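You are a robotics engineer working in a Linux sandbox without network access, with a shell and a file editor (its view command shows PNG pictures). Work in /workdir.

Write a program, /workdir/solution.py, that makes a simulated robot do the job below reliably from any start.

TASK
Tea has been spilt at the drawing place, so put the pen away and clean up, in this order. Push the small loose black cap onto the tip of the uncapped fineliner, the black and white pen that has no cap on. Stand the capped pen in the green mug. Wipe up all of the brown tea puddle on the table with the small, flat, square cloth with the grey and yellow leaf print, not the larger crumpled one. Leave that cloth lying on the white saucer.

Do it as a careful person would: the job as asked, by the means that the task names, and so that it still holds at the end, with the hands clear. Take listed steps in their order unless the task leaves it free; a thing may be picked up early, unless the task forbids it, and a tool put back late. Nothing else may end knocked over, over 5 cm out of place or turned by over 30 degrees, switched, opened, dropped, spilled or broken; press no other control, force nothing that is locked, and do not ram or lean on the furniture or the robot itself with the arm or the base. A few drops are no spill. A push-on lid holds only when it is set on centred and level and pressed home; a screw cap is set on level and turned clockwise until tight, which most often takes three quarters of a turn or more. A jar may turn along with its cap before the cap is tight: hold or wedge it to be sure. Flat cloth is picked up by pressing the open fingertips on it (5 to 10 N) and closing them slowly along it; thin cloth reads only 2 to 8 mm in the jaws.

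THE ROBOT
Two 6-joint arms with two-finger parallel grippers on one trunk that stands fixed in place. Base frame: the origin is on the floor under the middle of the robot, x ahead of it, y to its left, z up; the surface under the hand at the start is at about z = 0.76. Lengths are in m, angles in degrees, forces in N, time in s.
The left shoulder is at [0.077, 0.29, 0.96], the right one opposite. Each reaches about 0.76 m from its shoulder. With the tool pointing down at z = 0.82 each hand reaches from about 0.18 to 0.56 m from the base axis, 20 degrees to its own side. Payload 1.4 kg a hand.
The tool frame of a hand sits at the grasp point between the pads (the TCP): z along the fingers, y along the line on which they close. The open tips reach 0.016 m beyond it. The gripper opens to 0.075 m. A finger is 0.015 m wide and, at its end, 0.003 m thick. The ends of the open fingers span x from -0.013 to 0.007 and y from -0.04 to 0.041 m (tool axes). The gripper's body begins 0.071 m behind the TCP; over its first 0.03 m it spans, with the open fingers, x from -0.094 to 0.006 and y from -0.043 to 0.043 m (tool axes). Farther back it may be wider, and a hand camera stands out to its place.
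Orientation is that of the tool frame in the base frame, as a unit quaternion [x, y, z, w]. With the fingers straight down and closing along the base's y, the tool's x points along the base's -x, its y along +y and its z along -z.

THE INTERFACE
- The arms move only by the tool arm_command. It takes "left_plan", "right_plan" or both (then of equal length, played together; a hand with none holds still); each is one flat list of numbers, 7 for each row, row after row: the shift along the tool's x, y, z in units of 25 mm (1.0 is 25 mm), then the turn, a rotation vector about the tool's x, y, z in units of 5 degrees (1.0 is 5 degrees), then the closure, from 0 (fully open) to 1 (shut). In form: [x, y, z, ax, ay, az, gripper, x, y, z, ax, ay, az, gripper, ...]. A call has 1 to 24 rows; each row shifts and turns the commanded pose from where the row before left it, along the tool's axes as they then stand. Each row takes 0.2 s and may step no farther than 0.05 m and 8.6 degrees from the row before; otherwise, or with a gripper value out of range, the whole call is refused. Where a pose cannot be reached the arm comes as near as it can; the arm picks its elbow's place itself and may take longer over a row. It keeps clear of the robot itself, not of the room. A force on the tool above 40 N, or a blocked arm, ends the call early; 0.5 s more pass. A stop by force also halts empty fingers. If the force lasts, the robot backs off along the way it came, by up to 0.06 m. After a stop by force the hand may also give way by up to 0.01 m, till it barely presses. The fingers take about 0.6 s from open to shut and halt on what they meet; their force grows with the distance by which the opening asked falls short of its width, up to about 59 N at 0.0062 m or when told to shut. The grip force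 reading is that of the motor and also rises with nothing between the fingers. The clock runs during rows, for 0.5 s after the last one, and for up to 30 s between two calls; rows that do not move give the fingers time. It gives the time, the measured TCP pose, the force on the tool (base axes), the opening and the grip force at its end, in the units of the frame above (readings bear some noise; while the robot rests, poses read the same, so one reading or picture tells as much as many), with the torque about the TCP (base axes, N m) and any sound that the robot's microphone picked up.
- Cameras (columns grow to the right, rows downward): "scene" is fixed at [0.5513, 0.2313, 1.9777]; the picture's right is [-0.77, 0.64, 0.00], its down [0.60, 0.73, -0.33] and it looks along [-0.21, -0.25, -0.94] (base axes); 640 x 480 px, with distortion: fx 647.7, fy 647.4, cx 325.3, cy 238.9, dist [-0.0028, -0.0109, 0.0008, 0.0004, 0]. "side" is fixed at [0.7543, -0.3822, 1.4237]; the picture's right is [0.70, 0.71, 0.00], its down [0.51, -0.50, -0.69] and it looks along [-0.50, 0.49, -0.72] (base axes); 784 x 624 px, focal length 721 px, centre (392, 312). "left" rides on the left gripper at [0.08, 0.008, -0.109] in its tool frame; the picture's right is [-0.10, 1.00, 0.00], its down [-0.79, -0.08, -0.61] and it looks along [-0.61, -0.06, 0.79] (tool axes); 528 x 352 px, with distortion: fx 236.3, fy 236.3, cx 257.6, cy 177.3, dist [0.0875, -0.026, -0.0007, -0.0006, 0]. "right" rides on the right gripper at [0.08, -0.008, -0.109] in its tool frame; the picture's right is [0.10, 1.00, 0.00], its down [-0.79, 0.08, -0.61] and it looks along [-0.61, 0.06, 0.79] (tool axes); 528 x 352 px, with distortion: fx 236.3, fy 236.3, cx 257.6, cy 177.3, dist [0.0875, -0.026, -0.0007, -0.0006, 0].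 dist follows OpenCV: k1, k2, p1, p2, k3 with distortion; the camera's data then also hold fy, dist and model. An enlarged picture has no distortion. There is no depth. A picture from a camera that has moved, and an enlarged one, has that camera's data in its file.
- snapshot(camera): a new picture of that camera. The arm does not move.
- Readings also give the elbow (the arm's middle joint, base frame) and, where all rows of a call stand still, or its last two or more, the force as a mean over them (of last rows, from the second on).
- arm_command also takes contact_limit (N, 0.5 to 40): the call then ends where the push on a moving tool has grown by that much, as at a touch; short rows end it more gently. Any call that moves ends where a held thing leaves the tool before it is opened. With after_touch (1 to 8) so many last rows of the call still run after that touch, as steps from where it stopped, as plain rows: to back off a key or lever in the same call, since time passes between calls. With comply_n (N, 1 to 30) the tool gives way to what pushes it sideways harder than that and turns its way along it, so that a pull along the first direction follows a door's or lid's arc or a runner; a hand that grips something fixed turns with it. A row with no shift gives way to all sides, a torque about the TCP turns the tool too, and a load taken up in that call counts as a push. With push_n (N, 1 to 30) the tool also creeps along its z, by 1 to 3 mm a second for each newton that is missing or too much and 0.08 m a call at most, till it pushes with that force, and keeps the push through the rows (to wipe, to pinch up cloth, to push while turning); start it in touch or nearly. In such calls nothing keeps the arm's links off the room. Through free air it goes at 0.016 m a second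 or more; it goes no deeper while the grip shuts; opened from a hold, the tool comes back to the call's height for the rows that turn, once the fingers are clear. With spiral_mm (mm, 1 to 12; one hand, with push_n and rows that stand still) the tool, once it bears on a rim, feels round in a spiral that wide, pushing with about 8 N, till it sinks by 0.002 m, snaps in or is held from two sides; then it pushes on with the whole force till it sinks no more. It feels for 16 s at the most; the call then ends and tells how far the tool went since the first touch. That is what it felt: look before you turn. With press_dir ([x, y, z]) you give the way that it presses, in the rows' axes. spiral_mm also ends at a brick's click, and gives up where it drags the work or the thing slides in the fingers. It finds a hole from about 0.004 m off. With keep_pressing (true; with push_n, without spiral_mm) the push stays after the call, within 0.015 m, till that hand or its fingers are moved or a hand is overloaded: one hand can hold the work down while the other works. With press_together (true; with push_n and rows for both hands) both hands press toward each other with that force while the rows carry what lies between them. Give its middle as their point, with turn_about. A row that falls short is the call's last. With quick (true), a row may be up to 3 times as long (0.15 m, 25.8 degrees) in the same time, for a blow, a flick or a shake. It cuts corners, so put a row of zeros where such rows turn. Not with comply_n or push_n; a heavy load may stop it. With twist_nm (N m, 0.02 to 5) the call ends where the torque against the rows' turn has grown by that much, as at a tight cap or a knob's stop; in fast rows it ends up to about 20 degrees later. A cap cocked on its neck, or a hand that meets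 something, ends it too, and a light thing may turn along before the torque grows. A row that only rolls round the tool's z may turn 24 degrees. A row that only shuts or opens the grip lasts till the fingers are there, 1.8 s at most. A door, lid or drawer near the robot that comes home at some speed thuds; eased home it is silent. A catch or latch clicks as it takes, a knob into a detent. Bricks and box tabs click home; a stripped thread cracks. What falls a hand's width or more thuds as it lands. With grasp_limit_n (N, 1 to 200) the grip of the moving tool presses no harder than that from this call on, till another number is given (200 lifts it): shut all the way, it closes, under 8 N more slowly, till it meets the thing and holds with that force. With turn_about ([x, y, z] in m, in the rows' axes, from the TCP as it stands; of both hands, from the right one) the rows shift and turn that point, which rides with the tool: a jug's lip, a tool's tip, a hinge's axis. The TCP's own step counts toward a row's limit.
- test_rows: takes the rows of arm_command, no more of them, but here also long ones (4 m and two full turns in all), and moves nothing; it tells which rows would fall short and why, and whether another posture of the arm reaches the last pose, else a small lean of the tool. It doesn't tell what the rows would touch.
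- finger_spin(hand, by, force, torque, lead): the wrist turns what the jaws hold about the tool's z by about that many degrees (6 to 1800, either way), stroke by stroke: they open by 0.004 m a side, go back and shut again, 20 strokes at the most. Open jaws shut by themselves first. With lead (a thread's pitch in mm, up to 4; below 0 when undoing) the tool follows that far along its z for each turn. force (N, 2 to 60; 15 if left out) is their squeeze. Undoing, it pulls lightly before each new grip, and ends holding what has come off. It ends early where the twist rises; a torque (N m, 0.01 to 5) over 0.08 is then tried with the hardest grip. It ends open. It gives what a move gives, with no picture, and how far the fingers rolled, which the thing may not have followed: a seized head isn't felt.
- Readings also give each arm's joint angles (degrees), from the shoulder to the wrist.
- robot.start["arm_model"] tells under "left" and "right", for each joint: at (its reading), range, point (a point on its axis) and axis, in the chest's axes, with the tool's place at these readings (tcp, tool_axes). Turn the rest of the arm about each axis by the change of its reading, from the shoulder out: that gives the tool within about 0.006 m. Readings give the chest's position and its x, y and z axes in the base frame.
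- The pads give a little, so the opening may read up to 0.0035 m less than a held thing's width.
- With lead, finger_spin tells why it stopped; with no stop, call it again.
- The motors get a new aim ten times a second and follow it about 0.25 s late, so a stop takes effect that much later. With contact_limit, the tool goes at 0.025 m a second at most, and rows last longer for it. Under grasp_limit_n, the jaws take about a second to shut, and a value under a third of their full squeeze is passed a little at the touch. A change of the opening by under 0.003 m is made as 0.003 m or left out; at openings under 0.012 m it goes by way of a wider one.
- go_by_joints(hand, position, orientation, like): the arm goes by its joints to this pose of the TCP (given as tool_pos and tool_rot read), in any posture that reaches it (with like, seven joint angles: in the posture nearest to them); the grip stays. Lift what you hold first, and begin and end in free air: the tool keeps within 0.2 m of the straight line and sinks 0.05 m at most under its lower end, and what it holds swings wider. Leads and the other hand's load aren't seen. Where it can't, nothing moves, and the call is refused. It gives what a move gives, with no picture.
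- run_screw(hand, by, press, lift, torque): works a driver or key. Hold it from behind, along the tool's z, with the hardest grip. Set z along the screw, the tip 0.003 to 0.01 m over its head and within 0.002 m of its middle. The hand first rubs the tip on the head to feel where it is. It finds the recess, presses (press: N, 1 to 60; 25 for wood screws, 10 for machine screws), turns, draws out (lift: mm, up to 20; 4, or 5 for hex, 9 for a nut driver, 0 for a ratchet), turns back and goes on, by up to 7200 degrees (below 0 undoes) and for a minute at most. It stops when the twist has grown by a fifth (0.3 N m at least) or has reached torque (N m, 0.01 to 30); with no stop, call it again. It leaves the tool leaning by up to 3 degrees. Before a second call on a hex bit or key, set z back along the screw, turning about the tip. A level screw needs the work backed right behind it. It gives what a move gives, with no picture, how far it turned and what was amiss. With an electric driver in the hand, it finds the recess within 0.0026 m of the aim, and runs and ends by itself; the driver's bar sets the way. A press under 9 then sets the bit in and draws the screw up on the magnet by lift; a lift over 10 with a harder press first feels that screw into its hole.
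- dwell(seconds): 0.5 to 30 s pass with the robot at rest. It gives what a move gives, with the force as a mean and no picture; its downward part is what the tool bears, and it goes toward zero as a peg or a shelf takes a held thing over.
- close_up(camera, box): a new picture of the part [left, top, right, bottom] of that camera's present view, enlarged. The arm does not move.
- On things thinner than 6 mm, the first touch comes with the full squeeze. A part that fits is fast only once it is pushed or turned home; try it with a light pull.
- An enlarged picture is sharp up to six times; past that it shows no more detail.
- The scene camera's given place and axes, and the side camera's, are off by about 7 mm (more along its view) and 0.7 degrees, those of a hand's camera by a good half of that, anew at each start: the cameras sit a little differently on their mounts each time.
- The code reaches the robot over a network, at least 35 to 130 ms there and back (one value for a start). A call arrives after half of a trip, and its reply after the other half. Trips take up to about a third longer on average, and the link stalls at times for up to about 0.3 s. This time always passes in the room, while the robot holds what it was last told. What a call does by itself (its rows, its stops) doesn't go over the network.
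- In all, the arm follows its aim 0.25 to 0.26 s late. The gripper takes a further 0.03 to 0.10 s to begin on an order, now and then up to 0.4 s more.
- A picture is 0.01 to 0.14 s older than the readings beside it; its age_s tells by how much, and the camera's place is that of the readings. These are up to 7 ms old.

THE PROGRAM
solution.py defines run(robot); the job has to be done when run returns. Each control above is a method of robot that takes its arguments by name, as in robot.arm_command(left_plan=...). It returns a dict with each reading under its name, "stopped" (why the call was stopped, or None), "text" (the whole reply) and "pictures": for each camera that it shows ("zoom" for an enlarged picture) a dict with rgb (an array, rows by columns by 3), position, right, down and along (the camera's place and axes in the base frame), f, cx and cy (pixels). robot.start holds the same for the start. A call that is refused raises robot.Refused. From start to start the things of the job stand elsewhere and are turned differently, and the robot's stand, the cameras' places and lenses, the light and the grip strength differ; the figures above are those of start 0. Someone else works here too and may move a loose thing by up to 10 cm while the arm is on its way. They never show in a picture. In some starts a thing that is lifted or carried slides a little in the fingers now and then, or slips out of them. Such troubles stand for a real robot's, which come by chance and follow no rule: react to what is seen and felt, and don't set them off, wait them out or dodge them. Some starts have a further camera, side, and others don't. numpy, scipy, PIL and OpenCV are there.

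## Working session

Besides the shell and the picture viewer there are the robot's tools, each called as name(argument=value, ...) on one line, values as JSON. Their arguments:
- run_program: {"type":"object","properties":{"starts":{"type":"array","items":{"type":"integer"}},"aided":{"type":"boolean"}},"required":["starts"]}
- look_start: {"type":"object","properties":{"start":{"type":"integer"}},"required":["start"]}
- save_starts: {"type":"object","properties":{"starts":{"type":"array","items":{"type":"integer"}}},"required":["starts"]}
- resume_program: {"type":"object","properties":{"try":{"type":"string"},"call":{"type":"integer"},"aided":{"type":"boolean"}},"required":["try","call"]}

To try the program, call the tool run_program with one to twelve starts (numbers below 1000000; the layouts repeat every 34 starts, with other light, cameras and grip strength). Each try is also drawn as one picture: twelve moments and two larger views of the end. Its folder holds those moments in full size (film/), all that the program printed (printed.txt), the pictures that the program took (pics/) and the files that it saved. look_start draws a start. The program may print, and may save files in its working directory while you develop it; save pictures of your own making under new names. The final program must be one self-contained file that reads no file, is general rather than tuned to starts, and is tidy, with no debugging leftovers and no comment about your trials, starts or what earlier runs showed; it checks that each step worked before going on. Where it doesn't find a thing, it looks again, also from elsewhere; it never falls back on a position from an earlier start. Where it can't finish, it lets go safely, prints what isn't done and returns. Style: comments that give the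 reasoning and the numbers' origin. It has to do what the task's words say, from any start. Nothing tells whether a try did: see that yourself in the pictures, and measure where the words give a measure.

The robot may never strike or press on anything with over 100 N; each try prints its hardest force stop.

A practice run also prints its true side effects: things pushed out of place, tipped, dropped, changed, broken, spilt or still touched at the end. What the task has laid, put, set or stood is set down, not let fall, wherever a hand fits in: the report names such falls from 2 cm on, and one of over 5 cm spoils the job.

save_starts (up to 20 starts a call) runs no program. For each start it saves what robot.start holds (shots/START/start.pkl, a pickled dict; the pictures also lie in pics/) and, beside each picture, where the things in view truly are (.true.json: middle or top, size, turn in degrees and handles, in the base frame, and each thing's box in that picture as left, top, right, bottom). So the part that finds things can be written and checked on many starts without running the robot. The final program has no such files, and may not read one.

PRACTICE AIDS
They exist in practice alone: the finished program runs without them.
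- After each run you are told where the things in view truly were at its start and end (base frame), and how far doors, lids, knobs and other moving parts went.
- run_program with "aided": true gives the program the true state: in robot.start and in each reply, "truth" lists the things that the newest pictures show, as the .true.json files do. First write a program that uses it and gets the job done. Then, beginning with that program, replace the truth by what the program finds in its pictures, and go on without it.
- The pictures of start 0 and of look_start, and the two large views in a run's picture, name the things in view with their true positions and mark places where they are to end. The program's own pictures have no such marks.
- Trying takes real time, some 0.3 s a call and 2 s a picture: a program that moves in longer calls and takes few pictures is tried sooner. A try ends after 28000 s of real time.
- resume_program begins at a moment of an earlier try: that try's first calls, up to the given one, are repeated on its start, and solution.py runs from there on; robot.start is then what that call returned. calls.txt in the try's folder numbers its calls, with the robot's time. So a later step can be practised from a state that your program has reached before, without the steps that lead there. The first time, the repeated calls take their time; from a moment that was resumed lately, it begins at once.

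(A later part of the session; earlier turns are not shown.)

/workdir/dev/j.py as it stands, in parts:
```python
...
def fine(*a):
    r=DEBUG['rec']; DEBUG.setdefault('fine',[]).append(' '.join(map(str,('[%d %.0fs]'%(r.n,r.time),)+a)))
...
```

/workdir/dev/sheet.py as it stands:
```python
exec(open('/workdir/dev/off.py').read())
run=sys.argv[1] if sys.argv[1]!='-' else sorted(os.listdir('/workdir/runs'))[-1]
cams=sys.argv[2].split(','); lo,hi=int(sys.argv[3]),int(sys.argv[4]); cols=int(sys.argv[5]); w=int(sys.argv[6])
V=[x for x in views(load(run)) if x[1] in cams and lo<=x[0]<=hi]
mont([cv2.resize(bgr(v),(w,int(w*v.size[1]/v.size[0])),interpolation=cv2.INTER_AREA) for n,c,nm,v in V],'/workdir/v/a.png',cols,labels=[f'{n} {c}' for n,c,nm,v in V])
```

run_program(starts=[0,1,2,3,6,7,9,10], aided=true)

```text
start 0: the program ran to its end; ended at 249 s after 136 calls; force stops 0; side effects: none; picture: runs/018_start0/film.png
truly, at the start (base frame, m): 0.5 mm fineliner pen middle [0.416, 0.084, 0.765], turned -99.0 degrees; mug top [0.477, -0.18, 0.767], turned -2.0 degrees; leaf print cloth middle [0.442, 0.163, 0.763], its own corners [[0.397, 0.215, 0.762], [0.392, 0.205, 0.766], [0.488, 0.206, 0.766], [0.493, 0.204, 0.762]], 55% lying open; saucer middle [0.321, -0.177, 0.769], turned -165.0 degrees; mug middle [0.495, -0.181, 0.807], turned -2.0 degrees; pen cap middle [0.339, 0.0, 0.779], turned -90.0 degrees; pressed cranesbill middle [0.343, 0.276, 0.773], turned -90.0 degrees; pressed rock rose middle [0.323, 0.306, 0.773], turned -90.0 degrees; pressed flowering sprig middle [0.443, 0.288, 0.773], turned -90.0 degrees; pressed dandelion leaf middle [0.371, 0.335, 0.773], turned -90.0 degrees; magnifying glass middle [0.4, -0.429,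 0.764], turned -90.0 degrees; flower press board middle [0.396, 0.331, 0.766], turned -91.0 degrees; blotting board middle [0.404, 0.338, 0.772], turned -90.0 degrees; round glass cup middle [0.557, 0.214, 0.794], turned -48.0 degrees; pressed seed head middle [0.344, 0.395, 0.773], turned -90.0 degrees; lemongrass bunch middle [0.592, 0.149, 0.875], turned -90.0 degrees
truly, at the end (base frame, m): 0.5 mm fineliner pen middle [0.471, -0.188, 0.821], turned -68.0 degrees; mug top [0.477, -0.18, 0.767], turned -2.0 degrees; leaf print cloth middle [0.321, -0.174, 0.779], its own corners [[0.325, -0.152, 0.767], [0.339, -0.136, 0.774], [0.366, -0.188, 0.775], [0.354, -0.193, 0.767]], 25% lying open; saucer middle [0.321, -0.177, 0.769], turned -165.0 degrees; pressed seed head middle [0.344, 0.395, 0.773], turned -90.0 degrees; mobile phone middle [0.397, 0.503, 0.764], turned -89.0 degrees; pressed dandelion middle [0.397, 0.407, 0.773], turned -90.0 degrees; 0.3 mm fineliner pen middle [0.415, 0.59, 0.765], turned -101.0 degrees; magnifying glass middle [0.4, -0.429, 0.764], turned -90.0 degrees; pressed rock rose middle [0.323, 0.306, 0.773], turned -90.0 degrees; magnifying glass middle [0.45, 0.558, 0.764], turned -5.0 degrees; pressed dandelion leaf middle [0.371, 0.335, 0.773], turned -90.0 degrees; pencil middle [0.441, 0.596, 0.764], turned 79.0 degrees; blotting board middle [0.404, 0.338, 0.772], turned -90.0 degrees; flower press board middle [0.396, 0.331, 0.766], turned -91.0 degrees; pen cap middle [0.471, 0.579, 0.766], turned -101.0 degrees
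truly, parts that move: phone side button slides from 0 (shut) to 1 (open) mm: -0 at the start, -0 to -0 on the way, -0 at the end; ink pad lid turns from 0 (shut) to 170 (open) degrees: -0 at the start, -0 to -0 on the way, -0 at the end
[113 191s] tea left 0 of 3977
[126 229s] tea left 0 of 3977
[136 249s] cloth off the saucer by 0.0016949456700932283
Not done: nothing
[136 249s] cpu 33

start 1: the program ran to its end; ended at 174 s after 112 calls; force stops 0; side effects: mug tipped; mug was pushed out of place; picture: runs/018_start1/film.png
truly, at the start (base frame, m): 0.5 mm fineliner pen middle [0.416, 0.034, 0.765], turned -99.0 degrees; leaf print cloth middle [0.442, 0.113, 0.763], its own corners [[0.397, 0.165, 0.762], [0.392, 0.155, 0.766], [0.488, 0.156, 0.766], [0.493, 0.154, 0.762]], 55% lying open; saucer middle [0.336, -0.322, 0.769], turned 139.0 degrees; pressed seed head middle [0.344, 0.345, 0.773], turned -90.0 degrees; mug middle [0.484, -0.224, 0.807], turned -90.0 degrees; pressed dandelion middle [0.398, 0.357, 0.773], turned -90.0 degrees; mobile phone middle [0.397, 0.453, 0.764], turned -89.0 degrees; pressed dandelion leaf middle [0.371, 0.285, 0.773], turned -90.0 degrees; pressed rock rose middle [0.323, 0.256, 0.773], turned -90.0 degrees; pen cap middle [0.339, -0.05, 0.779], turned -90.0 degrees; blotting board middle [0.404, 0.288, 0.772], turned -90.0 degrees; flower press board middle [0.396, 0.281, 0.766], turned -91.0 degrees; 0.3 mm fineliner pen middle [0.415, 0.54, 0.765], turned -101.0 degrees; magnifying glass middle [0.45, 0.508, 0.764], turned -5.0 degrees; pressed daisy middle [0.473, 0.334, 0.774], turned -90.0 degrees; pressed cranesbill middle [0.343, 0.226, 0.773], turned -90.0 degrees
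truly, at the end (base frame, m): 0.5 mm fineliner pen middle [0.497, -0.06, 0.765], turned 48.0 degrees; mug top [0.507, -0.239, 0.798], turned -85.0 degrees; leaf print cloth middle [0.442, 0.113, 0.763], its own corners [[0.397, 0.165, 0.762], [0.392, 0.155, 0.766], [0.488, 0.156, 0.766], [0.493, 0.154, 0.762]], 55% lying open; saucer middle [0.336, -0.322, 0.769], turned 139.0 degrees; magnifying glass middle [0.4, -0.479, 0.764], turned -90.0 degrees; 0.3 mm fineliner pen middle [0.415, 0.54, 0.765], turned -101.0 degrees; mobile phone middle [0.397, 0.453, 0.764], turned -89.0 degrees; pressed seed head middle [0.344, 0.345, 0.773], turned -90.0 degrees; magnifying glass middle [0.45, 0.508, 0.764], turned -5.0 degrees; pencil middle [0.441, 0.545, 0.764], turned 79.0 degrees; pressed dandelion middle [0.398, 0.357, 0.773], turned -90.0 degrees; lavender sketch middle [0.444, 0.648, 0.76], its own corners [[0.366, 0.74, 0.76], [0.336, 0.595, 0.76], [0.522, 0.556, 0.76], [0.552, 0.701, 0.76]], 100% lying open; pressed rock rose middle [0.323, 0.256, 0.773], turned -90.0 degrees; pressed dandelion leaf middle [0.371, 0.285, 0.773], turned -90.0 degrees; pencil middle [0.489, -0.65, 0.764], turned -90.0 degrees; blotting board middle [0.404, 0.288, 0.772], turned -90.0 degrees
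[78 113s] In standing the pen in the mug, the mug has been moved.
[87 127s] In standing the pen in the mug, the mug has been moved.
[96 140s] In standing the pen in the mug, the mug has been moved.
[105 154s] In standing the pen in the mug, the mug has been moved.
Not done: standing the pen in the mug, wiping up the tea, leaving the cloth on the saucer
[112 174s] cpu 35

start 2: the program ran to its end; ended at 146 s after 107 calls; force stops 0; side effects: none; picture: runs/018_start2/film.png
truly, at the start (base frame, m): 0.5 mm fineliner pen middle [0.416, 0.134, 0.765], turned -99.0 degrees; mug top [0.475, -0.105, 0.767], turned 0.0 degrees; leaf print cloth middle [0.442, 0.213, 0.763], its own corners [[0.397, 0.265, 0.762], [0.392, 0.255, 0.766], [0.488, 0.256, 0.766], [0.493, 0.254, 0.762]], 55% lying open; saucer middle [0.426, -0.222, 0.769], turned -90.0 degrees; pen cap middle [0.339, 0.05, 0.779], turned -90.0 degrees; mug middle [0.493, -0.105, 0.807], turned 0.0 degrees; pressed cranesbill middle [0.343, 0.326, 0.773], turned -90.0 degrees; pressed rock rose middle [0.323, 0.356, 0.773], turned -90.0 degrees; pressed flowering sprig middle [0.443, 0.338, 0.773], turned -90.0 degrees; magnifying glass middle [0.4, -0.379, 0.764], turned -90.0 degrees; round glass cup middle [0.557, 0.264, 0.794], turned -48.0 degrees; pressed dandelion leaf middle [0.371, 0.385, 0.773], turned -90.0 degrees; flower press board middle [0.396, 0.381, 0.766], turned -91.0 degrees; blotting board middle [0.404, 0.388, 0.772], turned -90.0 degrees; lemongrass bunch middle [0.592, 0.199, 0.875], turned -90.0 degrees; lemongrass vase middle [0.622, 0.172, 0.796], turned -90.0 degrees
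truly, at the end (base frame, m): 0.5 mm fineliner pen middle [0.472, -0.117, 0.822], turned -103.0 degrees; mug top [0.475, -0.105, 0.767], turned 0.0 degrees; leaf print cloth middle [0.442, 0.213, 0.763], its own corners [[0.397, 0.265, 0.762], [0.392, 0.255, 0.766], [0.488, 0.256, 0.766], [0.493, 0.254, 0.762]], 55% lying open; saucer middle [0.426, -0.222, 0.769], turned -90.0 degrees; pressed seed head middle [0.344, 0.445, 0.773], turned -90.0 degrees; mobile phone middle [0.397, 0.553, 0.764], turned -89.0 degrees; pressed dandelion middle [0.398, 0.457, 0.773], turned -90.0 degrees; pressed rock rose middle [0.323, 0.356, 0.773], turned -90.0 degrees; pressed dandelion leaf middle [0.371, 0.385, 0.773], turned -90.0 degrees; 0.3 mm fineliner pen middle [0.415, 0.64, 0.765], turned -101.0 degrees; blotting board middle [0.404, 0.388, 0.772], turned -90.0 degrees; magnifying glass middle [0.4, -0.379, 0.764], turned -90.0 degrees; flower press board middle [0.396, 0.381, 0.766], turned -91.0 degrees; pressed cranesbill middle [0.343, 0.326, 0.773], turned -90.0 degrees; magnifying glass middle [0.45, 0.608, 0.764], turned -5.0 degrees; pencil middle [0.441, 0.645, 0.764], turned 79.0 degrees
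truly, parts that move: phone side button slides from 0 (shut) to 1 (open) mm: -0 at the start, -0 to -0 on the way, -0 at the end
[107 146s] In standing the pen in the mug, the pen is not seen in the mug.
[107 146s] In standing the pen in the mug, the pen is lost.
[107 146s] In standing the pen in the mug, the pen is lost.
[107 146s] In standing the pen in the mug, the pen is lost.
Not done: standing the pen in the mug, wiping up the tea, leaving the cloth on the saucer
[107 146s] cpu 22

start 3: the program ran to its end; ended at 131 s after 87 calls; force stops 0; side effects: none; picture: runs/018_start3/film.png
truly, at the start (base frame, m): 0.5 mm fineliner pen middle [0.466, 0.034, 0.765], turned -99.0 degrees; mug top [0.544, -0.281, 0.767], turned 113.0 degrees; leaf print cloth middle [0.492, 0.113, 0.763], its own corners [[0.447, 0.165, 0.762], [0.442, 0.155, 0.766], [0.538, 0.156, 0.766], [0.543, 0.154, 0.762]], 55% lying open; saucer middle [0.378, -0.309, 0.769], turned -74.0 degrees; pen cap middle [0.389, -0.05, 0.779], turned -90.0 degrees; pressed cranesbill middle [0.393, 0.226, 0.773], turned -90.0 degrees; pressed rock rose middle [0.373, 0.256, 0.773], turned -90.0 degrees; pressed dandelion leaf middle [0.421, 0.285, 0.773], turned -90.0 degrees; flower press board middle [0.446, 0.281, 0.766], turned -91.0 degrees; pressed flowering sprig middle [0.493, 0.238, 0.773], turned -90.0 degrees; blotting board middle [0.454, 0.288, 0.772], turned -90.0 degrees; pressed seed head middle [0.394, 0.345, 0.773], turned -90.0 degrees; round glass cup middle [0.607, 0.164, 0.794], turned -48.0 degrees; pressed dandelion middle [0.448, 0.357, 0.773], turned -90.0 degrees; mug middle [0.537, -0.265, 0.807], turned 113.0 degrees; lemongrass bunch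 middle [0.642, 0.099, 0.875], turned -90.0 degrees
truly, at the end (base frame, m): 0.5 mm fineliner pen middle [0.534, -0.292, 0.823], turned -53.0 degrees; mug top [0.544, -0.281, 0.767], turned 113.0 degrees; leaf print cloth middle [0.492, 0.113, 0.763], its own corners [[0.447, 0.165, 0.762], [0.442, 0.155, 0.766], [0.538, 0.156, 0.766], [0.543, 0.154, 0.762]], 55% lying open; saucer middle [0.378, -0.309, 0.769], turned -74.0 degrees; magnifying glass middle [0.45, -0.479, 0.764], turned -90.0 degrees; mobile phone middle [0.447, 0.453, 0.764], turned -89.0 degrees; pressed seed head middle [0.394, 0.345, 0.773], turned -90.0 degrees; magnifying glass middle [0.5, 0.508, 0.764], turned -5.0 degrees; pressed dandelion middle [0.448, 0.357, 0.773], turned -90.0 degrees; pressed rock rose middle [0.373, 0.256, 0.773], turned -90.0 degrees; pressed dandelion leaf middle [0.421, 0.285, 0.773], turned -90.0 degrees; pen cap middle [0.513, -0.307, 0.873], turned -62.0 degrees; blotting board middle [0.454, 0.288, 0.772], turned -90.0 degrees; flower press board middle [0.446, 0.281, 0.766], turned -91.0 degrees; pencil middle [0.539, -0.65, 0.764], turned -90.0 degrees; eraser middle [0.557, 0.489, 0.765], turned 80.0 degrees
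truly, parts that move: phone side button slides from 0 (shut) to 1 (open) mm: -0 at the start, -0 to -0 on the way, -0 at the end; ink pad lid turns from 0 (shut) to 170 (open) degrees: -0 at the start, -0 to -0 on the way, -0 at the end
[87 130s] In standing the pen in the mug, the pen is not seen in the mug.
[87 130s] In standing the pen in the mug, the pen is lost.
[87 130s] In standing the pen in the mug, the pen is lost.
[87 130s] In standing the pen in the mug, the pen is lost.
Not done: standing the pen in the mug, wiping up the tea, leaving the cloth on the saucer
[87 130s] cpu 21

start 6: the program ran to its end; ended at 426 s after 273 calls; force stops 0; side effects: none; picture: runs/018_start6/film.png
truly, at the start (base frame, m): 0.5 mm fineliner pen middle [0.416, 0.134, 0.765], turned -99.0 degrees; mug top [0.47, -0.182, 0.767], turned -13.0 degrees; leaf print cloth middle [0.442, 0.213, 0.763], its own corners [[0.397, 0.265, 0.762], [0.392, 0.255, 0.766], [0.488, 0.256, 0.766], [0.493, 0.254, 0.762]], 55% lying open; saucer middle [0.329, -0.075, 0.769], turned 10.0 degrees; pen cap middle [0.339, 0.05, 0.779], turned -90.0 degrees; mug middle [0.487, -0.186, 0.807], turned -13.0 degrees; pressed cranesbill middle [0.343, 0.326, 0.773], turned -90.0 degrees; pressed rock rose middle [0.323, 0.356, 0.773], turned -90.0 degrees; pressed flowering sprig middle [0.443, 0.338, 0.773], turned -90.0 degrees; pressed dandelion leaf middle [0.371, 0.385, 0.773], turned -90.0 degrees; flower press board middle [0.396, 0.381, 0.766], turned -91.0 degrees; blotting board middle [0.404, 0.388, 0.772], turned -90.0 degrees; round glass cup middle [0.557, 0.264, 0.794], turned -48.0 degrees; magnifying glass middle [0.4, -0.379, 0.764], turned -90.0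 degrees; pressed seed head middle [0.344, 0.445, 0.773], turned -90.0 degrees; lemongrass bunch middle [0.592, 0.199, 0.875], turned -90.0 degrees
truly, at the end (base frame, m): 0.5 mm fineliner pen middle [0.462, -0.194, 0.823], turned -88.0 degrees; mug top [0.47, -0.182, 0.767], turned -13.0 degrees; leaf print cloth middle [0.333, -0.076, 0.783], its own corners [[0.344, -0.053, 0.771], [0.34, -0.03, 0.774], [0.374, -0.09, 0.777], [0.37, -0.092, 0.773]], 23% lying open; saucer middle [0.329, -0.075, 0.769], turned 10.0 degrees; pressed seed head middle [0.344, 0.445, 0.773], turned -90.0 degrees; pressed dandelion middle [0.398, 0.457, 0.773], turned -90.0 degrees; mobile phone middle [0.397, 0.553, 0.764], turned -89.0 degrees; pressed rock rose middle [0.323, 0.356, 0.773], turned -90.0 degrees; pressed dandelion leaf middle [0.371, 0.385, 0.773], turned -90.0 degrees; blotting board middle [0.404, 0.388, 0.772], turned -90.0 degrees; 0.3 mm fineliner pen middle [0.415, 0.64, 0.765], turned -101.0 degrees; flower press board middle [0.396, 0.381, 0.766], turned -91.0 degrees; pressed cranesbill middle [0.343, 0.326, 0.773], turned -90.0 degrees; magnifying glass middle [0.45, 0.608, 0.764], turned -5.0 degrees; magnifying glass middle [0.4, -0.379, 0.764], turned -90.0 degrees; pencil middle [0.441, 0.645, 0.764], turned 79.0 degrees
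truly, parts that move: phone side button slides from 0 (shut) to 1 (open) mm: -0 at the start, -0 to -0 on the way, -0 at the end; ink pad lid turns from 0 (shut) to 170 (open) degrees: -0 at the start, -0 to -0 on the way, -0 at the end
[73 100s] In capping the pen, the cap did not go on.
[121 157s] In capping the pen, the cap did not go on.
[160 204s] In capping the pen, the cap did not go on.
[252 362s] tea left 0 of 4092
[264 402s] tea left 0 of 4092
[273 426s] cloth off the saucer by 0.000845796240388255
Not done: nothing
[273 426s] cpu 57

start 7: the program ran to its end; ended at 656 s after 352 calls; force stops 0; side effects: none; picture: runs/018_start7/film.png
truly, at the start (base frame, m): 0.5 mm fineliner pen middle [0.466, 0.034, 0.765], turned -99.0 degrees; mug top [0.536, -0.3, 0.767], turned 58.0 degrees; leaf print cloth middle [0.492, 0.113, 0.763], its own corners [[0.447, 0.165, 0.762], [0.442, 0.155, 0.766], [0.538, 0.156, 0.766], [0.543, 0.154, 0.762]], 55% lying open; saucer middle [0.379, -0.23, 0.769], turned 122.0 degrees; pressed seed head middle [0.394, 0.345, 0.773], turned -90.0 degrees; pressed dandelion middle [0.448, 0.357, 0.773], turned -90.0 degrees; mobile phone middle [0.447, 0.453, 0.764], turned -89.0 degrees; pressed rock rose middle [0.373, 0.256, 0.773], turned -90.0 degrees; pressed dandelion leaf middle [0.421, 0.285, 0.773], turned -90.0 degrees; 0.3 mm fineliner pen middle [0.465, 0.54, 0.765], turned -101.0 degrees; blotting board middle [0.454, 0.288, 0.772], turned -90.0 degrees; flower press board middle [0.446, 0.281, 0.766], turned -91.0 degrees; magnifying glass middle [0.5, 0.508, 0.764], turned -5.0 degrees; pen cap middle [0.389, -0.05, 0.779], turned -90.0 degrees; pressed cranesbill middle [0.393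, 0.226, 0.773], turned -90.0 degrees; mug middle [0.545, -0.285, 0.807], turned 58.0 degrees
truly, at the end (base frame, m): 0.5 mm fineliner pen middle [0.529, -0.312, 0.823], turned -79.0 degrees; mug top [0.536, -0.3, 0.767], turned 58.0 degrees; leaf print cloth middle [0.384, -0.225, 0.781], its own corners [[0.368, -0.225, 0.778], [0.362, -0.213, 0.787], [0.449, -0.23, 0.781], [0.416, -0.18, 0.783]], 29% lying open; saucer middle [0.379, -0.23, 0.769], turned 122.0 degrees; mobile phone middle [0.447, 0.453, 0.764], turned -89.0 degrees; pressed seed head middle [0.394, 0.345, 0.773], turned -90.0 degrees; magnifying glass middle [0.45, -0.479, 0.764], turned -90.0 degrees; pressed dandelion middle [0.448, 0.357, 0.773], turned -90.0 degrees; pressed rock rose middle [0.373, 0.256, 0.773], turned -90.0 degrees; pressed dandelion leaf middle [0.421, 0.285, 0.773], turned -90.0 degrees; pen cap middle [0.511, -0.331, 0.872], turned -66.0 degrees; blotting board middle [0.454, 0.288, 0.772], turned -90.0 degrees; flower press board middle [0.446, 0.281, 0.766], turned -91.0 degrees; pressed cranesbill middle [0.393, 0.226, 0.773], turned -90.0 degrees; pencil middle [0.539, -0.65, 0.764], turned -90.0 degrees
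truly, parts that move: ink pad lid turns from 0 (shut) to 170 (open) degrees: -0 at the start, -0 to -0 on the way, -0 at the end
[84 105s] In capping the pen, the cap did not go on.
[165 246s] tea left 13 of 3774
[178 284s] tea left 13 of 3774
[187 298s] tea left 8 of 3774
[196 312s] tea left 8 of 3774
[205 326s] tea left 13 of 3774
[205 326s] In wiping up the tea, some tea is left.
[217 358s] tea left 13 of 3774
[230 396s] tea left 8 of 3774
[239 411s] tea left 13 of 3774
[248 426s] tea left 8 of 3774
[257 440s] tea left 5 of 3774
[257 440s] In wiping up the tea, some tea is left.
[269 473s] tea left 5 of 3774
[282 510s] tea left 8 of 3774
[291 525s] tea left 8 of 3774
[300 540s] tea left 8 of 3774
[309 555s] tea left 5 of 3774
[309 555s] In wiping up the tea, some tea is left.
[321 587s] tea left 8 of 3774
[334 624s] tea left 8 of 3774
[343 640s] tea left 0 of 3774
[352 656s] cloth off the saucer by 0.007467382271236718
Not done: nothing
[352 656s] cpu 97

start 9: the program ran to its end; ended at 758 s after 394 calls; force stops 0; side effects: none; picture: runs/018_start9/film.png
truly, at the start (base frame, m): 0.5 mm fineliner pen middle [0.466, 0.084, 0.765], turned -99.0 degrees; mug top [0.539, -0.223, 0.767], turned 97.0 degrees; leaf print cloth middle [0.492, 0.163, 0.763], its own corners [[0.447, 0.215, 0.762], [0.442, 0.205, 0.766], [0.538, 0.206, 0.766], [0.543, 0.204, 0.762]], 55% lying open; saucer middle [0.374, -0.28, 0.769], turned -101.0 degrees; pressed seed head middle [0.394, 0.395, 0.773], turned -90.0 degrees; pressed rock rose middle [0.373, 0.306, 0.773], turned -90.0 degrees; pressed dandelion middle [0.448, 0.407, 0.773], turned -90.0 degrees; mobile phone middle [0.447, 0.503, 0.764], turned -89.0 degrees; pressed dandelion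 leaf middle [0.421, 0.335, 0.773], turned -90.0 degrees; blotting board middle [0.454, 0.338, 0.772], turned -90.0 degrees; flower press board middle [0.446, 0.331, 0.766], turned -91.0 degrees; pressed cranesbill middle [0.393, 0.276, 0.773], turned -90.0 degrees; pen cap middle [0.389, 0.0, 0.779], turned -90.0 degrees; 0.3 mm fineliner pen middle [0.465, 0.59, 0.765], turned -101.0 degrees; magnifying glass middle [0.5, 0.558, 0.764], turned -5.0 degrees; pressed daisy middle [0.523, 0.383, 0.774], turned -90.0 degrees
truly, at the end (base frame, m): 0.5 mm fineliner pen middle [0.537, -0.233, 0.821], turned -41.0 degrees; mug top [0.539, -0.223, 0.767], turned 97.0 degrees; leaf print cloth middle [0.432, -0.053, 0.774], its own corners [[0.377, -0.082, 0.762], [0.428, -0.034, 0.767], [0.49, -0.018, 0.762], [0.399, -0.083, 0.762]], 26% lying open; saucer middle [0.374, -0.28, 0.769], turned -101.0 degrees; pressed seed head middle [0.394, 0.395, 0.773], turned -90.0 degrees; mobile phone middle [0.447, 0.503, 0.764], turned -89.0 degrees; pressed dandelion middle [0.448, 0.407, 0.773], turned -90.0 degrees; 0.3 mm fineliner pen middle [0.465, 0.59, 0.765], turned -101.0 degrees; pressed rock rose middle [0.373, 0.306, 0.773], turned -90.0 degrees; magnifying glass middle [0.45, -0.429, 0.764], turned -90.0 degrees; magnifying glass middle [0.5, 0.558, 0.764], turned -5.0 degrees; pressed dandelion leaf middle [0.421, 0.335, 0.773], turned -90.0 degrees; blotting board middle [0.454, 0.338, 0.772], turned -90.0 degrees; flower press board middle [0.446, 0.331, 0.766], turned -91.0 degrees; pencil middle [0.491, 0.595, 0.764], turned 79.0 degrees; pressed cranesbill middle [0.393, 0.276, 0.773], turned -90.0 degrees
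truly, parts that move: phone side button slides from 0 (shut) to 1 (open) mm: -0 at the start, -0 to -0 on the way, -0 at the end; ink pad lid turns from 0 (shut) to 170 (open) degrees: -0 at the start, -0 to -0 on the way, -0 at the end
[71 96s] In capping the pen, the cap did not go on.
[103 135s] In capping the pen, the cap did not go on.
[193 286s] tea left 156 of 3831
[206 325s] tea left 96 of 3831
[215 343s] tea left 102 of 3831
[224 360s] tea left 92 of 3831
[233 377s] tea left 95 of 3831
[233 377s] In wiping up the tea, some tea is left.
[244 408s] tea left 96 of 3831
[257 447s] tea left 98 of 3831
[266 466s] tea left 94 of 3831
[275 482s] tea left 89 of 3831
[284 499s] tea left 95 of 3831
[284 499s] In wiping up the tea, some tea is left.
[295 530s] tea left 98 of 3831
[308 570s] tea left 98 of 3831
[317 587s] tea left 103 of 3831
[326 604s] tea left 96 of 3831
[335 622s] tea left 93 of 3831
[335 622s] In wiping up the tea, some tea is left.
[346 652s] tea left 105 of 3831
[359 691s] tea left 103 of 3831
[368 709s] tea left 97 of 3831
[377 726s] tea left 101 of 3831
[386 743s] tea left 100 of 3831
[386 743s] In wiping up the tea, some tea is left.
Not done: wiping up the tea, leaving the cloth on the saucer
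[394 758s] cpu 108

start 10: the program ran to its end; ended at 336 s after 215 calls; force stops 0; side effects: none; picture: runs/018_start10/film.png
truly, at the start (base frame, m): 0.5 mm fineliner pen middle [0.466, 0.084, 0.765], turned -99.0 degrees; leaf print cloth middle [0.492, 0.163, 0.763], its own corners [[0.447, 0.215, 0.762], [0.442, 0.205, 0.766], [0.538, 0.206, 0.766], [0.543, 0.204, 0.762]], 55% lying open; saucer middle [0.407, -0.282, 0.769], turned -79.0 degrees; pressed seed head middle [0.394, 0.395, 0.773], turned -90.0 degrees; mug middle [0.55, -0.218, 0.807], turned -90.0 degrees; pressed rock rose middle [0.373, 0.306, 0.773], turned -90.0 degrees; pressed dandelion middle [0.447, 0.407, 0.773], turned -90.0 degrees; pressed dandelion leaf middle [0.421, 0.335, 0.773], turned -90.0 degrees; mobile phone middle [0.447, 0.503, 0.764], turned -89.0 degrees; blotting board middle [0.454, 0.338, 0.772], turned -90.0 degrees; flower press board middle [0.446, 0.331, 0.766], turned -91.0 degrees; pen cap middle [0.389, 0.0, 0.779], turned -90.0 degrees; pressed cranesbill middle [0.393, 0.276, 0.773], turned -90.0 degrees; magnifying glass middle [0.45, -0.429, 0.764], turned -90.0 degrees; 0.3 mm fineliner pen middle [0.465, 0.59, 0.765], turned -101.0 degrees; pressed daisy middle [0.523, 0.384, 0.774], turned -90.0 degrees
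truly, at the end (base frame, m): 0.5 mm fineliner pen middle [0.545, -0.207, 0.821], turned -134.0 degrees; mug top [0.55, -0.2, 0.767], turned -90.0 degrees; leaf print cloth middle [0.403, -0.283, 0.78], its own corners [[0.417, -0.249, 0.767], [0.389, -0.25, 0.767], [0.465, -0.279, 0.779], [0.457, -0.29, 0.776]], 25% lying open; saucer middle [0.407, -0.282, 0.769], turned -79.0 degrees; pressed seed head middle [0.394, 0.395, 0.773], turned -90.0 degrees; magnifying glass middle [0.45, -0.429, 0.764], turned -90.0 degrees; pressed dandelion middle [0.447, 0.407, 0.773], turned -90.0 degrees; pressed rock rose middle [0.373, 0.306, 0.773], turned -90.0 degrees; pressed dandelion leaf middle [0.421, 0.335, 0.773], turned -90.0 degrees; blotting board middle [0.454, 0.338, 0.772], turned -90.0 degrees; flower press board middle [0.446, 0.331, 0.766], turned -91.0 degrees; pressed cranesbill middle [0.393, 0.276, 0.773], turned -90.0 degrees; pencil middle [0.539, -0.6, 0.764], turned -90.0 degrees; pressed daisy middle [0.523, 0.384, 0.774], turned -90.0 degrees; pressed flowering sprig middle [0.493, 0.288, 0.773], turned -90.0 degrees; pen cap middle [0.524, -0.228, 0.869], turned -71.0 degrees
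truly, parts that move: ink pad lid turns from 0 (shut) to 170 (open) degrees: -0 at the start, -0 to -0 on the way, -0 at the end
[68 91s] In capping the pen, the cap did not go on.
[98 126s] In capping the pen, the cap did not go on.
[192 280s] tea left 435 of 4125
[206 321s] tea left 0 of 4125
[215 336s] cloth off the saucer by 0.001844144523454606
Not done: nothing
[215 336s] cpu 45
```

```bash
cd /workdir && cat runs/018_start1/fine.txt | cut -c1-250 | tail -22; python3 dev/sheet.py 018_start1 scene,right 76 112 4 400
```

```text
[49 68s]  | cap [ 0.   0.1 -0.1] 0.0 c0.89 | cap [0.4 0.4 0.8] 0.0 c0.89 | pen [-0.5 -0.9  2.2] 0.0 c0.81
[49 68s] aim [-11.4  -1.    0.6] 12.9deg true [-13.7  -2.6  -0.9] 
[58 76s]  | cap [ 0.  -0.  -0.1] 0.0 c0.89 | cap [0.3 0.4 0.8] 0.0 c0.89 | pen [ 0.8  1.7 -1.5] 0.1 c0.81
[58 76s] aim [-5.4  3.5 -2.2] 13.1deg true [-7.7  1.2 -3.3] 
[63 80s]  | cap [ 0.   0.  -0.1] 0.0 c0.84 | cap [0.3 0.5 1. ] 0.1 c0.88 | pen [-0.3 -0.1  0.4] 0.2 c0.81
[63 80s] aim [-0.7  1.8 -0.3] 13.0deg true [-2.6  0.3 -1.3] 
[64 82s] enter [2.1 0.3 0.2] 13.2deg  
[65 85s] enter [ 6.2  0.2 -0.9] 13.4deg  
[66 87s] enter [ 7.  -0.7 -0.7] 13.8deg  
[67 89s] enter [ 8.  -1.3 -0.8] 7.9deg  
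[68 91s] enter [ 8.8 -1.8 -1.4] 2.6deg  
[69 93s] slide [16.3 -0.7 -0.8] 2.5deg  
[70 94s] slide [20.8 -0.7 -1.2] 1.9deg  
[71 98s] pulse 15 [23.1  1.4 -0.6] 2.6deg  snap
[75 107s] mug (array([1.58, 1.  , 3.54, 1.07]), array([4.28, 0.98, 0.99, 0.94]), array([ 1.067 ,  0.3468, -0.0133]))
[78 113s] In standing the pen in the mug, the mug has been moved.
[84 120s] mug (array([1.43, 1.  , 3.47, 1.04]), array([4.31, 0.99, 0.98, 0.94]), array([ 1.0886,  0.3416, -0.1176]))
[87 127s] In standing the pen in the mug, the mug has been moved.
[93 134s] mug (array([1.7 , 1.  , 3.57, 1.07]), array([4.28, 0.98, 0.99, 0.94]), array([ 1.067 ,  0.3468, -0.0133]))
[96 140s] In standing the pen in the mug, the mug has been moved.
[102 147s] mug (array([1.43, 1.  , 3.47, 1.04]), array([4.31, 0.99, 0.98, 0.94]), array([ 1.0886,  0.3416, -0.1176]))
[105 154s] In standing the pen in the mug, the mug has been moved.
```

View /workdir/v/a.png

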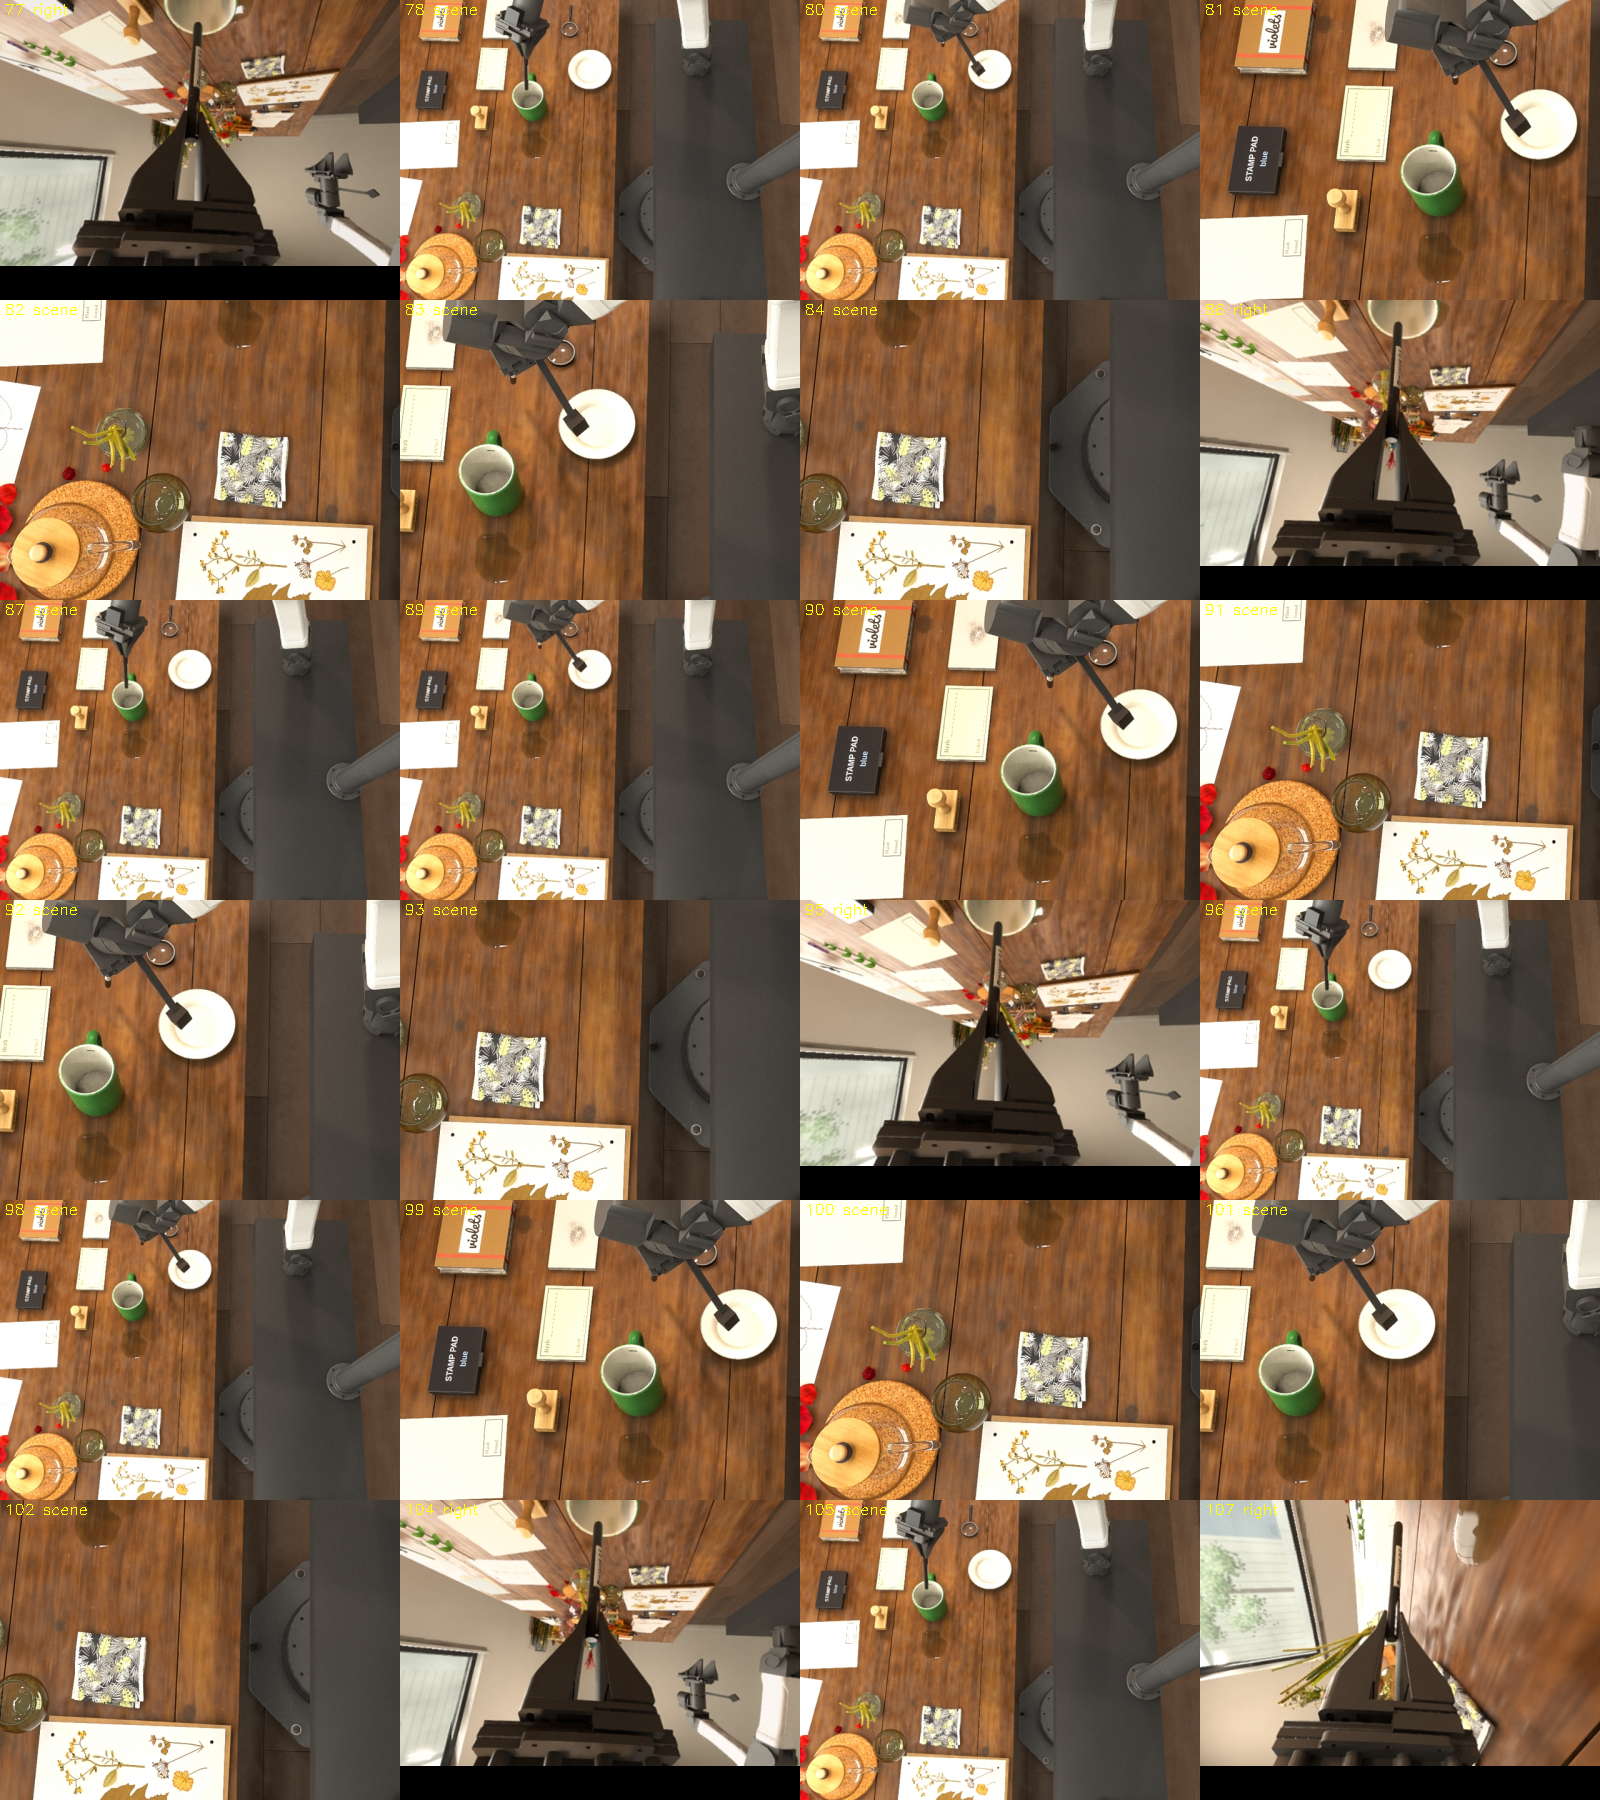

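```bash
cd /workdir
for k in 6 9; do echo == $k; grep -v "^\S* \S* pick\|meeting" runs/018_start$k/fine.txt | sed -n '1,/snap/p' | sed 's/| cap \[[^|]*| cap/| cap/' | cut -c1-130; done
```

```text
== 6
[40 61s]  | cap [-2.5 -0.4 -2.3] 0.1 c0.89 | pen [-0.  -0.5  0.3] 0.2 c0.78
[49 71s]  | cap [-2.5 -0.4 -2.1] 0.0 c0.89 | pen [-1.9 -0.4  0.8] 0.8 c0.83
[49 71s] aim [-10.3   2.4   0.1] 14.0deg true [-12.1   1.6  -1.2] 
[55 76s]  | cap [-2.6 -0.2 -2.2] 0.1 c0.89 | pen [ 1.3  0.6 -0.4] 0.3 c0.83
[55 76s] aim [-5.6  1.4  0. ] 13.1deg true [-9.2  1.6 -0.2] 
[64 84s]  | cap [-2.9 -0.7 -1.9] 0.2 c0.88 | pen [-0.3 -0.2 -0.3] 0.2 c0.81
[64 84s] aim [-1.8  0.4  1.5] 12.8deg true [-5.1  0.3  1.3] 
[67 86s]  | cap [-2.8 -0.4 -2.1] 0.1 c0.87 | pen [-0.4 -0.2  0.2] 0.2 c0.81
[67 86s] aim [-0.9  1.5  0.5] 12.9deg true [-3.8  0.9  0. ] 
[68 89s] enter [ 3.9  3.2 -1.3] 13.2deg  
[69 91s] enter [ 6.   2.8 -3.4] 13.6deg  
[70 93s] enter [ 6.2 -1.2 -2.9] 13.7deg  
[71 96s] enter [11.7 -8.   3.9] 8.9deg  
[72 98s] enter [12.9 -7.4  3.7] 2.8deg  
[73 100s] In capping the pen, the cap did not go on.
[81 111s]  | cap [-1.6  0.5  0.2] 0.2 c0.92 | pen [-1.3  0.1  0.4] 0.6 c0.78
[89 120s]  | cap [-1.9  0.3  0.2] 0.0 c0.90 | pen [-0.8  0.   1.5] 0.2 c0.81
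[89 120s] aim [-11.4   0.8   0.2] 13.1deg true [-14.3  -0.5  -0.6] 
[98 128s]  | cap [-2.   0.4  0.1] 0.0 c0.90 | pen [ 0.5  0.1 -1.4] 0.2 c0.83
[98 128s] aim [-5.6  2.2 -0.9] 13.1deg true [-8.1  0.9 -1.9] 
[107 136s]  | cap [-2.2  0.4  0.2] 0.1 c0.90 | pen [ 0.2 -0.2 -0.3] 0.1 c0.84
[107 136s] aim [-2.1  0.1  1.2] 12.8deg true [-5.  -0.8  0.3] 
[115 143s]  | cap [-2.4  0.6  0.3] 0.1 c0.88 | pen [-0.4 -0.2  0.2] 0.1 c0.84
[115 143s] aim [-1.2  1.3  0.1] 12.9deg true [-4.5  0.2  0.6] 
[116 146s] enter [ 0.5 -0.6  0.5] 12.8deg  
[117 148s] enter [ 4.5 -1.9 -1.3] 13.7deg  
[118 150s] enter [  7.2 -13.1   3.4] 15.4deg  
[119 152s] enter [  8.6 -17.2   3.2] 10.2deg  
[120 155s] enter [  9.4 -17.7   4.2] 3.9deg  
[121 157s] In capping the pen, the cap did not go on.
[129 167s]  | cap [-3.   0.2 -0.2] 0.0 c0.87 | pen [ 0.4 -0.7 -0.5] 0.2 c0.74
[133 172s]  | cap [-2.9  0.  -0.3] 0.0 c0.86 | pen [-1.   1.   0.3] 0.2 c0.82
[133 172s] aim [-11.8   1.4  -0.2] 12.9deg true [-15.    0.3  -0.7] 
[140 178s]  | cap [-3.1  0.2 -0.2] 0.0 c0.87 | pen [ 1.2 -0.3 -0.9] 0.1 c0.83
[140 178s] aim [-5.8  0.8 -0.1] 12.9deg true [-8.7 -0.3 -1.1] 
[149 186s]  | cap [-3.1  0.1 -0.2] 0.1 c0.88 | pen [-0.5  0.5 -0.2] 0.2 c0.83
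[149 186s] aim [-0.5  2.3 -0.8] 13.0deg true [-2.8  0.5 -0.7] 
[154 190s]  | cap [-3.3  0.2 -0. ] 0.2 c0.87 | pen [-0.4 -0.7  0.6] 0.1 c0.83
[154 190s] aim [-0.7  1.6  0.4] 12.9deg true [-4.   0.1  0.2] 
[155 193s] enter [ 1.8  1.3 -2.2] 13.0deg  
[156 195s] enter [ 5.1  0.2 -1.7] 13.2deg  
[157 197s] enter [ 7.4 -9.7  0.8] 14.3deg  
[158 200s] enter [  9.7 -13.3   4.3] 9.0deg  
[159 202s] enter [ 10.5 -13.2   4.7] 3.1deg  
[160 204s] In capping the pen, the cap did not go on.
[168 215s]  | cap [-2.1  0.8  0.4] 0.2 c0.90 | pen [-0.2 -0.1  0.6] 0.4 c0.77
[176 224s]  | cap [-2.5  0.7  0.4] 0.1 c0.89 | pen [-1.  -0.1  0.8] 0.2 c0.77
[176 224s] aim [-11.1   2.   -0.2] 13.1deg true [-13.6   1.2  -0.7] 
[185 232s]  | cap [-2.1  0.7  0.5] 0.1 c0.89 | pen [ 0.9  1.2 -0.8] 0.1 c0.76
[185 232s] aim [-6.4  0.8 -0.4] 12.8deg true [-9.9 -0.5 -0.7] 
[192 238s]  | cap [-2.6  0.6  0.2] 0.0 c0.86 | pen [-0.  -0.3 -0.6] 0.0 c0.78
[192 238s] aim [-1.3  2.6 -0.6] 12.8deg true [-3.7  1.3 -1.5] 
[201 246s]  | cap [-2.8  1.   0.3] 0.2 c0.85 | pen [-0.2 -0.3 -0.1] 0.0 c0.79
[201 246s] aim [-1.7  1.4  0.1] 12.7deg true [-4.5 -0.4 -0.5] 
[202 249s] enter [1.9 1.4 0.8] 13.2deg  
[203 251s] enter [ 5.9  0.5 -1.1] 13.6deg  
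[204 254s] enter [ 6.3 -1.1 -1.2] 13.7deg  
[205 256s] enter [ 8.  -0.9 -1.9] 8.4deg  
[206 258s] enter [ 9.2 -1.3 -1.6] 2.1deg  
[207 260s] slide [14.5 -0.7 -1.5] 1.8deg  
[208 261s] slide [18.7 -0.7 -1.8] 1.7deg  
[209 262s] slide [21.4 -1.  -1.6] 1.5deg  
[210 266s] pulse 15 [24.3  0.4 -0.7] 1.2deg  snap
== 9
[44 63s]  | cap [-2.3 -0.1 -0.4] 0.1 c0.97 | pen [-0.8 -0.   0.8] 0.5 c0.86
[49 69s]  | cap [-2.1 -0.2 -0.5] 0.0 c0.94 | pen [-2.  -1.4  0. ] 0.1 c0.82
[49 69s] aim [-10.6   1.6   2.2] 13.3deg true [-13.5   0.4   0.4] 
[58 77s]  | cap [-2.3 -0.  -0.3] 0.0 c0.92 | pen [ 0.8  1.1 -1.1] 0.2 c0.81
[58 77s] aim [-6.1  0.8 -0.1] 13.4deg true [-8.5 -0.2 -2.1] 
[65 82s]  | cap [-2.   0.  -0.5] 0.1 c0.90 | pen [ 0.2  0.3 -0.1] 0.2 c0.80
[65 82s] aim [-0.8  1.6  0.1] 13.1deg true [-2.9  1.  -2. ] 
[66 85s] enter [1.1 0.5 1.3] 13.0deg  
[67 88s] enter [ 3.8 -1.2  1.7] 12.9deg  
[68 90s] enter [  8.7 -10.8   5.9] 14.3deg  
[69 92s] enter [  9.7 -14.4   8.6] 9.1deg  
[70 94s] enter [ 10.3 -14.5   8.5] 2.8deg  
[71 96s] In capping the pen, the cap did not go on.
[79 106s]  | cap [-2.1 -0.3 -0.4] 0.1 c0.96 | pen [0.7 0.5 1.1] 0.4 c0.76
[84 111s]  | cap [-2.  -0.2 -0.4] 0.0 c0.97 | pen [-0.8 -1.1 -0.5] 0.3 c0.85
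[84 111s] aim [-12.1   1.5   1.7] 13.2deg true [-14.6  -1.1   0.3] 
[92 118s]  | cap [-1.6 -0.2 -0.7] 0.1 c0.92 | pen [0.7 0.3 0.2] 0.0 c0.86
[92 118s] aim [-4.2  1.1 -0.2] 13.2deg true [-6.8 -0.9 -2. ] 
[97 122s]  | cap [-1.8 -0.2 -0.6] 0.1 c0.91 | pen [ 0.3 -0.  -0.6] 0.0 c0.84
[97 122s] aim [-1.6  1.1  0.4] 13.0deg true [-4.3 -1.2 -1.7] 
[98 124s] enter [0.7 0.5 2.5] 13.2deg  
[99 126s] enter [ 3.3 -0.2  3. ] 13.1deg  
[100 129s] enter [  8.1 -10.5   8.2] 14.2deg  
[101 131s] enter [ 10.8 -13.3  10.9] 8.8deg  
[102 133s] enter [ 11.  -12.5  10. ] 2.9deg  
[103 135s] In capping the pen, the cap did not go on.
[111 145s]  | cap [-1.3 -0.1 -0.5] 0.1 c0.92 | pen [0.3 0.6 1.4] 0.3 c0.85
[120 155s]  | cap [-1.2 -0.  -0.6] 0.1 c0.91 | pen [-0.4 -2.2  0.6] 0.3 c0.87
[120 155s] aim [-11.6   0.9   1.9] 12.9deg true [-13.9  -0.3   0.4] 
[126 160s]  | cap [-1.  -0.1 -0.6] 0.1 c0.89 | pen [ 1.   2.4 -0.9] 0.2 c0.75
[126 160s] aim [-5.4  1.8 -2.1] 13.0deg true [-8.2  0.8 -3. ] 
[131 163s]  | cap [-1.  -0.1 -0.8] 0.0 c0.88 | pen [ 0.2 -0.5  0.4] 0.1 c0.76
[131 163s] aim [-1.3  0.2  0.9] 12.9deg true [-3.6 -1.2 -0.9] 
[140 171s]  | cap [-1.  -0.2 -0.7] 0.1 c0.87 | pen [-0.2 -0.4  0.1] 0.0 c0.67
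[140 171s] aim [-0.6  0.9  0.3] 13.0deg true [-2.7 -1.4 -1.2] 
[141 174s] enter [-0.2  0.5  1. ] 12.9deg  
[142 176s] enter [3.5 1.4 0.1] 13.3deg  
[143 178s] enter [ 5.  -0.3  0.1] 13.7deg  
[144 181s] enter [7.2 0.2 0.2] 8.3deg  
[145 183s] enter [9.9 0.1 0.1] 2.3deg  
[146 184s] slide [14.6  1.2 -0.4] 1.6deg  
[147 186s] slide [18.   1.4 -0.3] 1.4deg  
[148 187s] slide [20.7  1.5 -0.1] 1.5deg  
[149 191s] pulse 15 [22.8  2.8 -0.8] 2.1deg  snap
```

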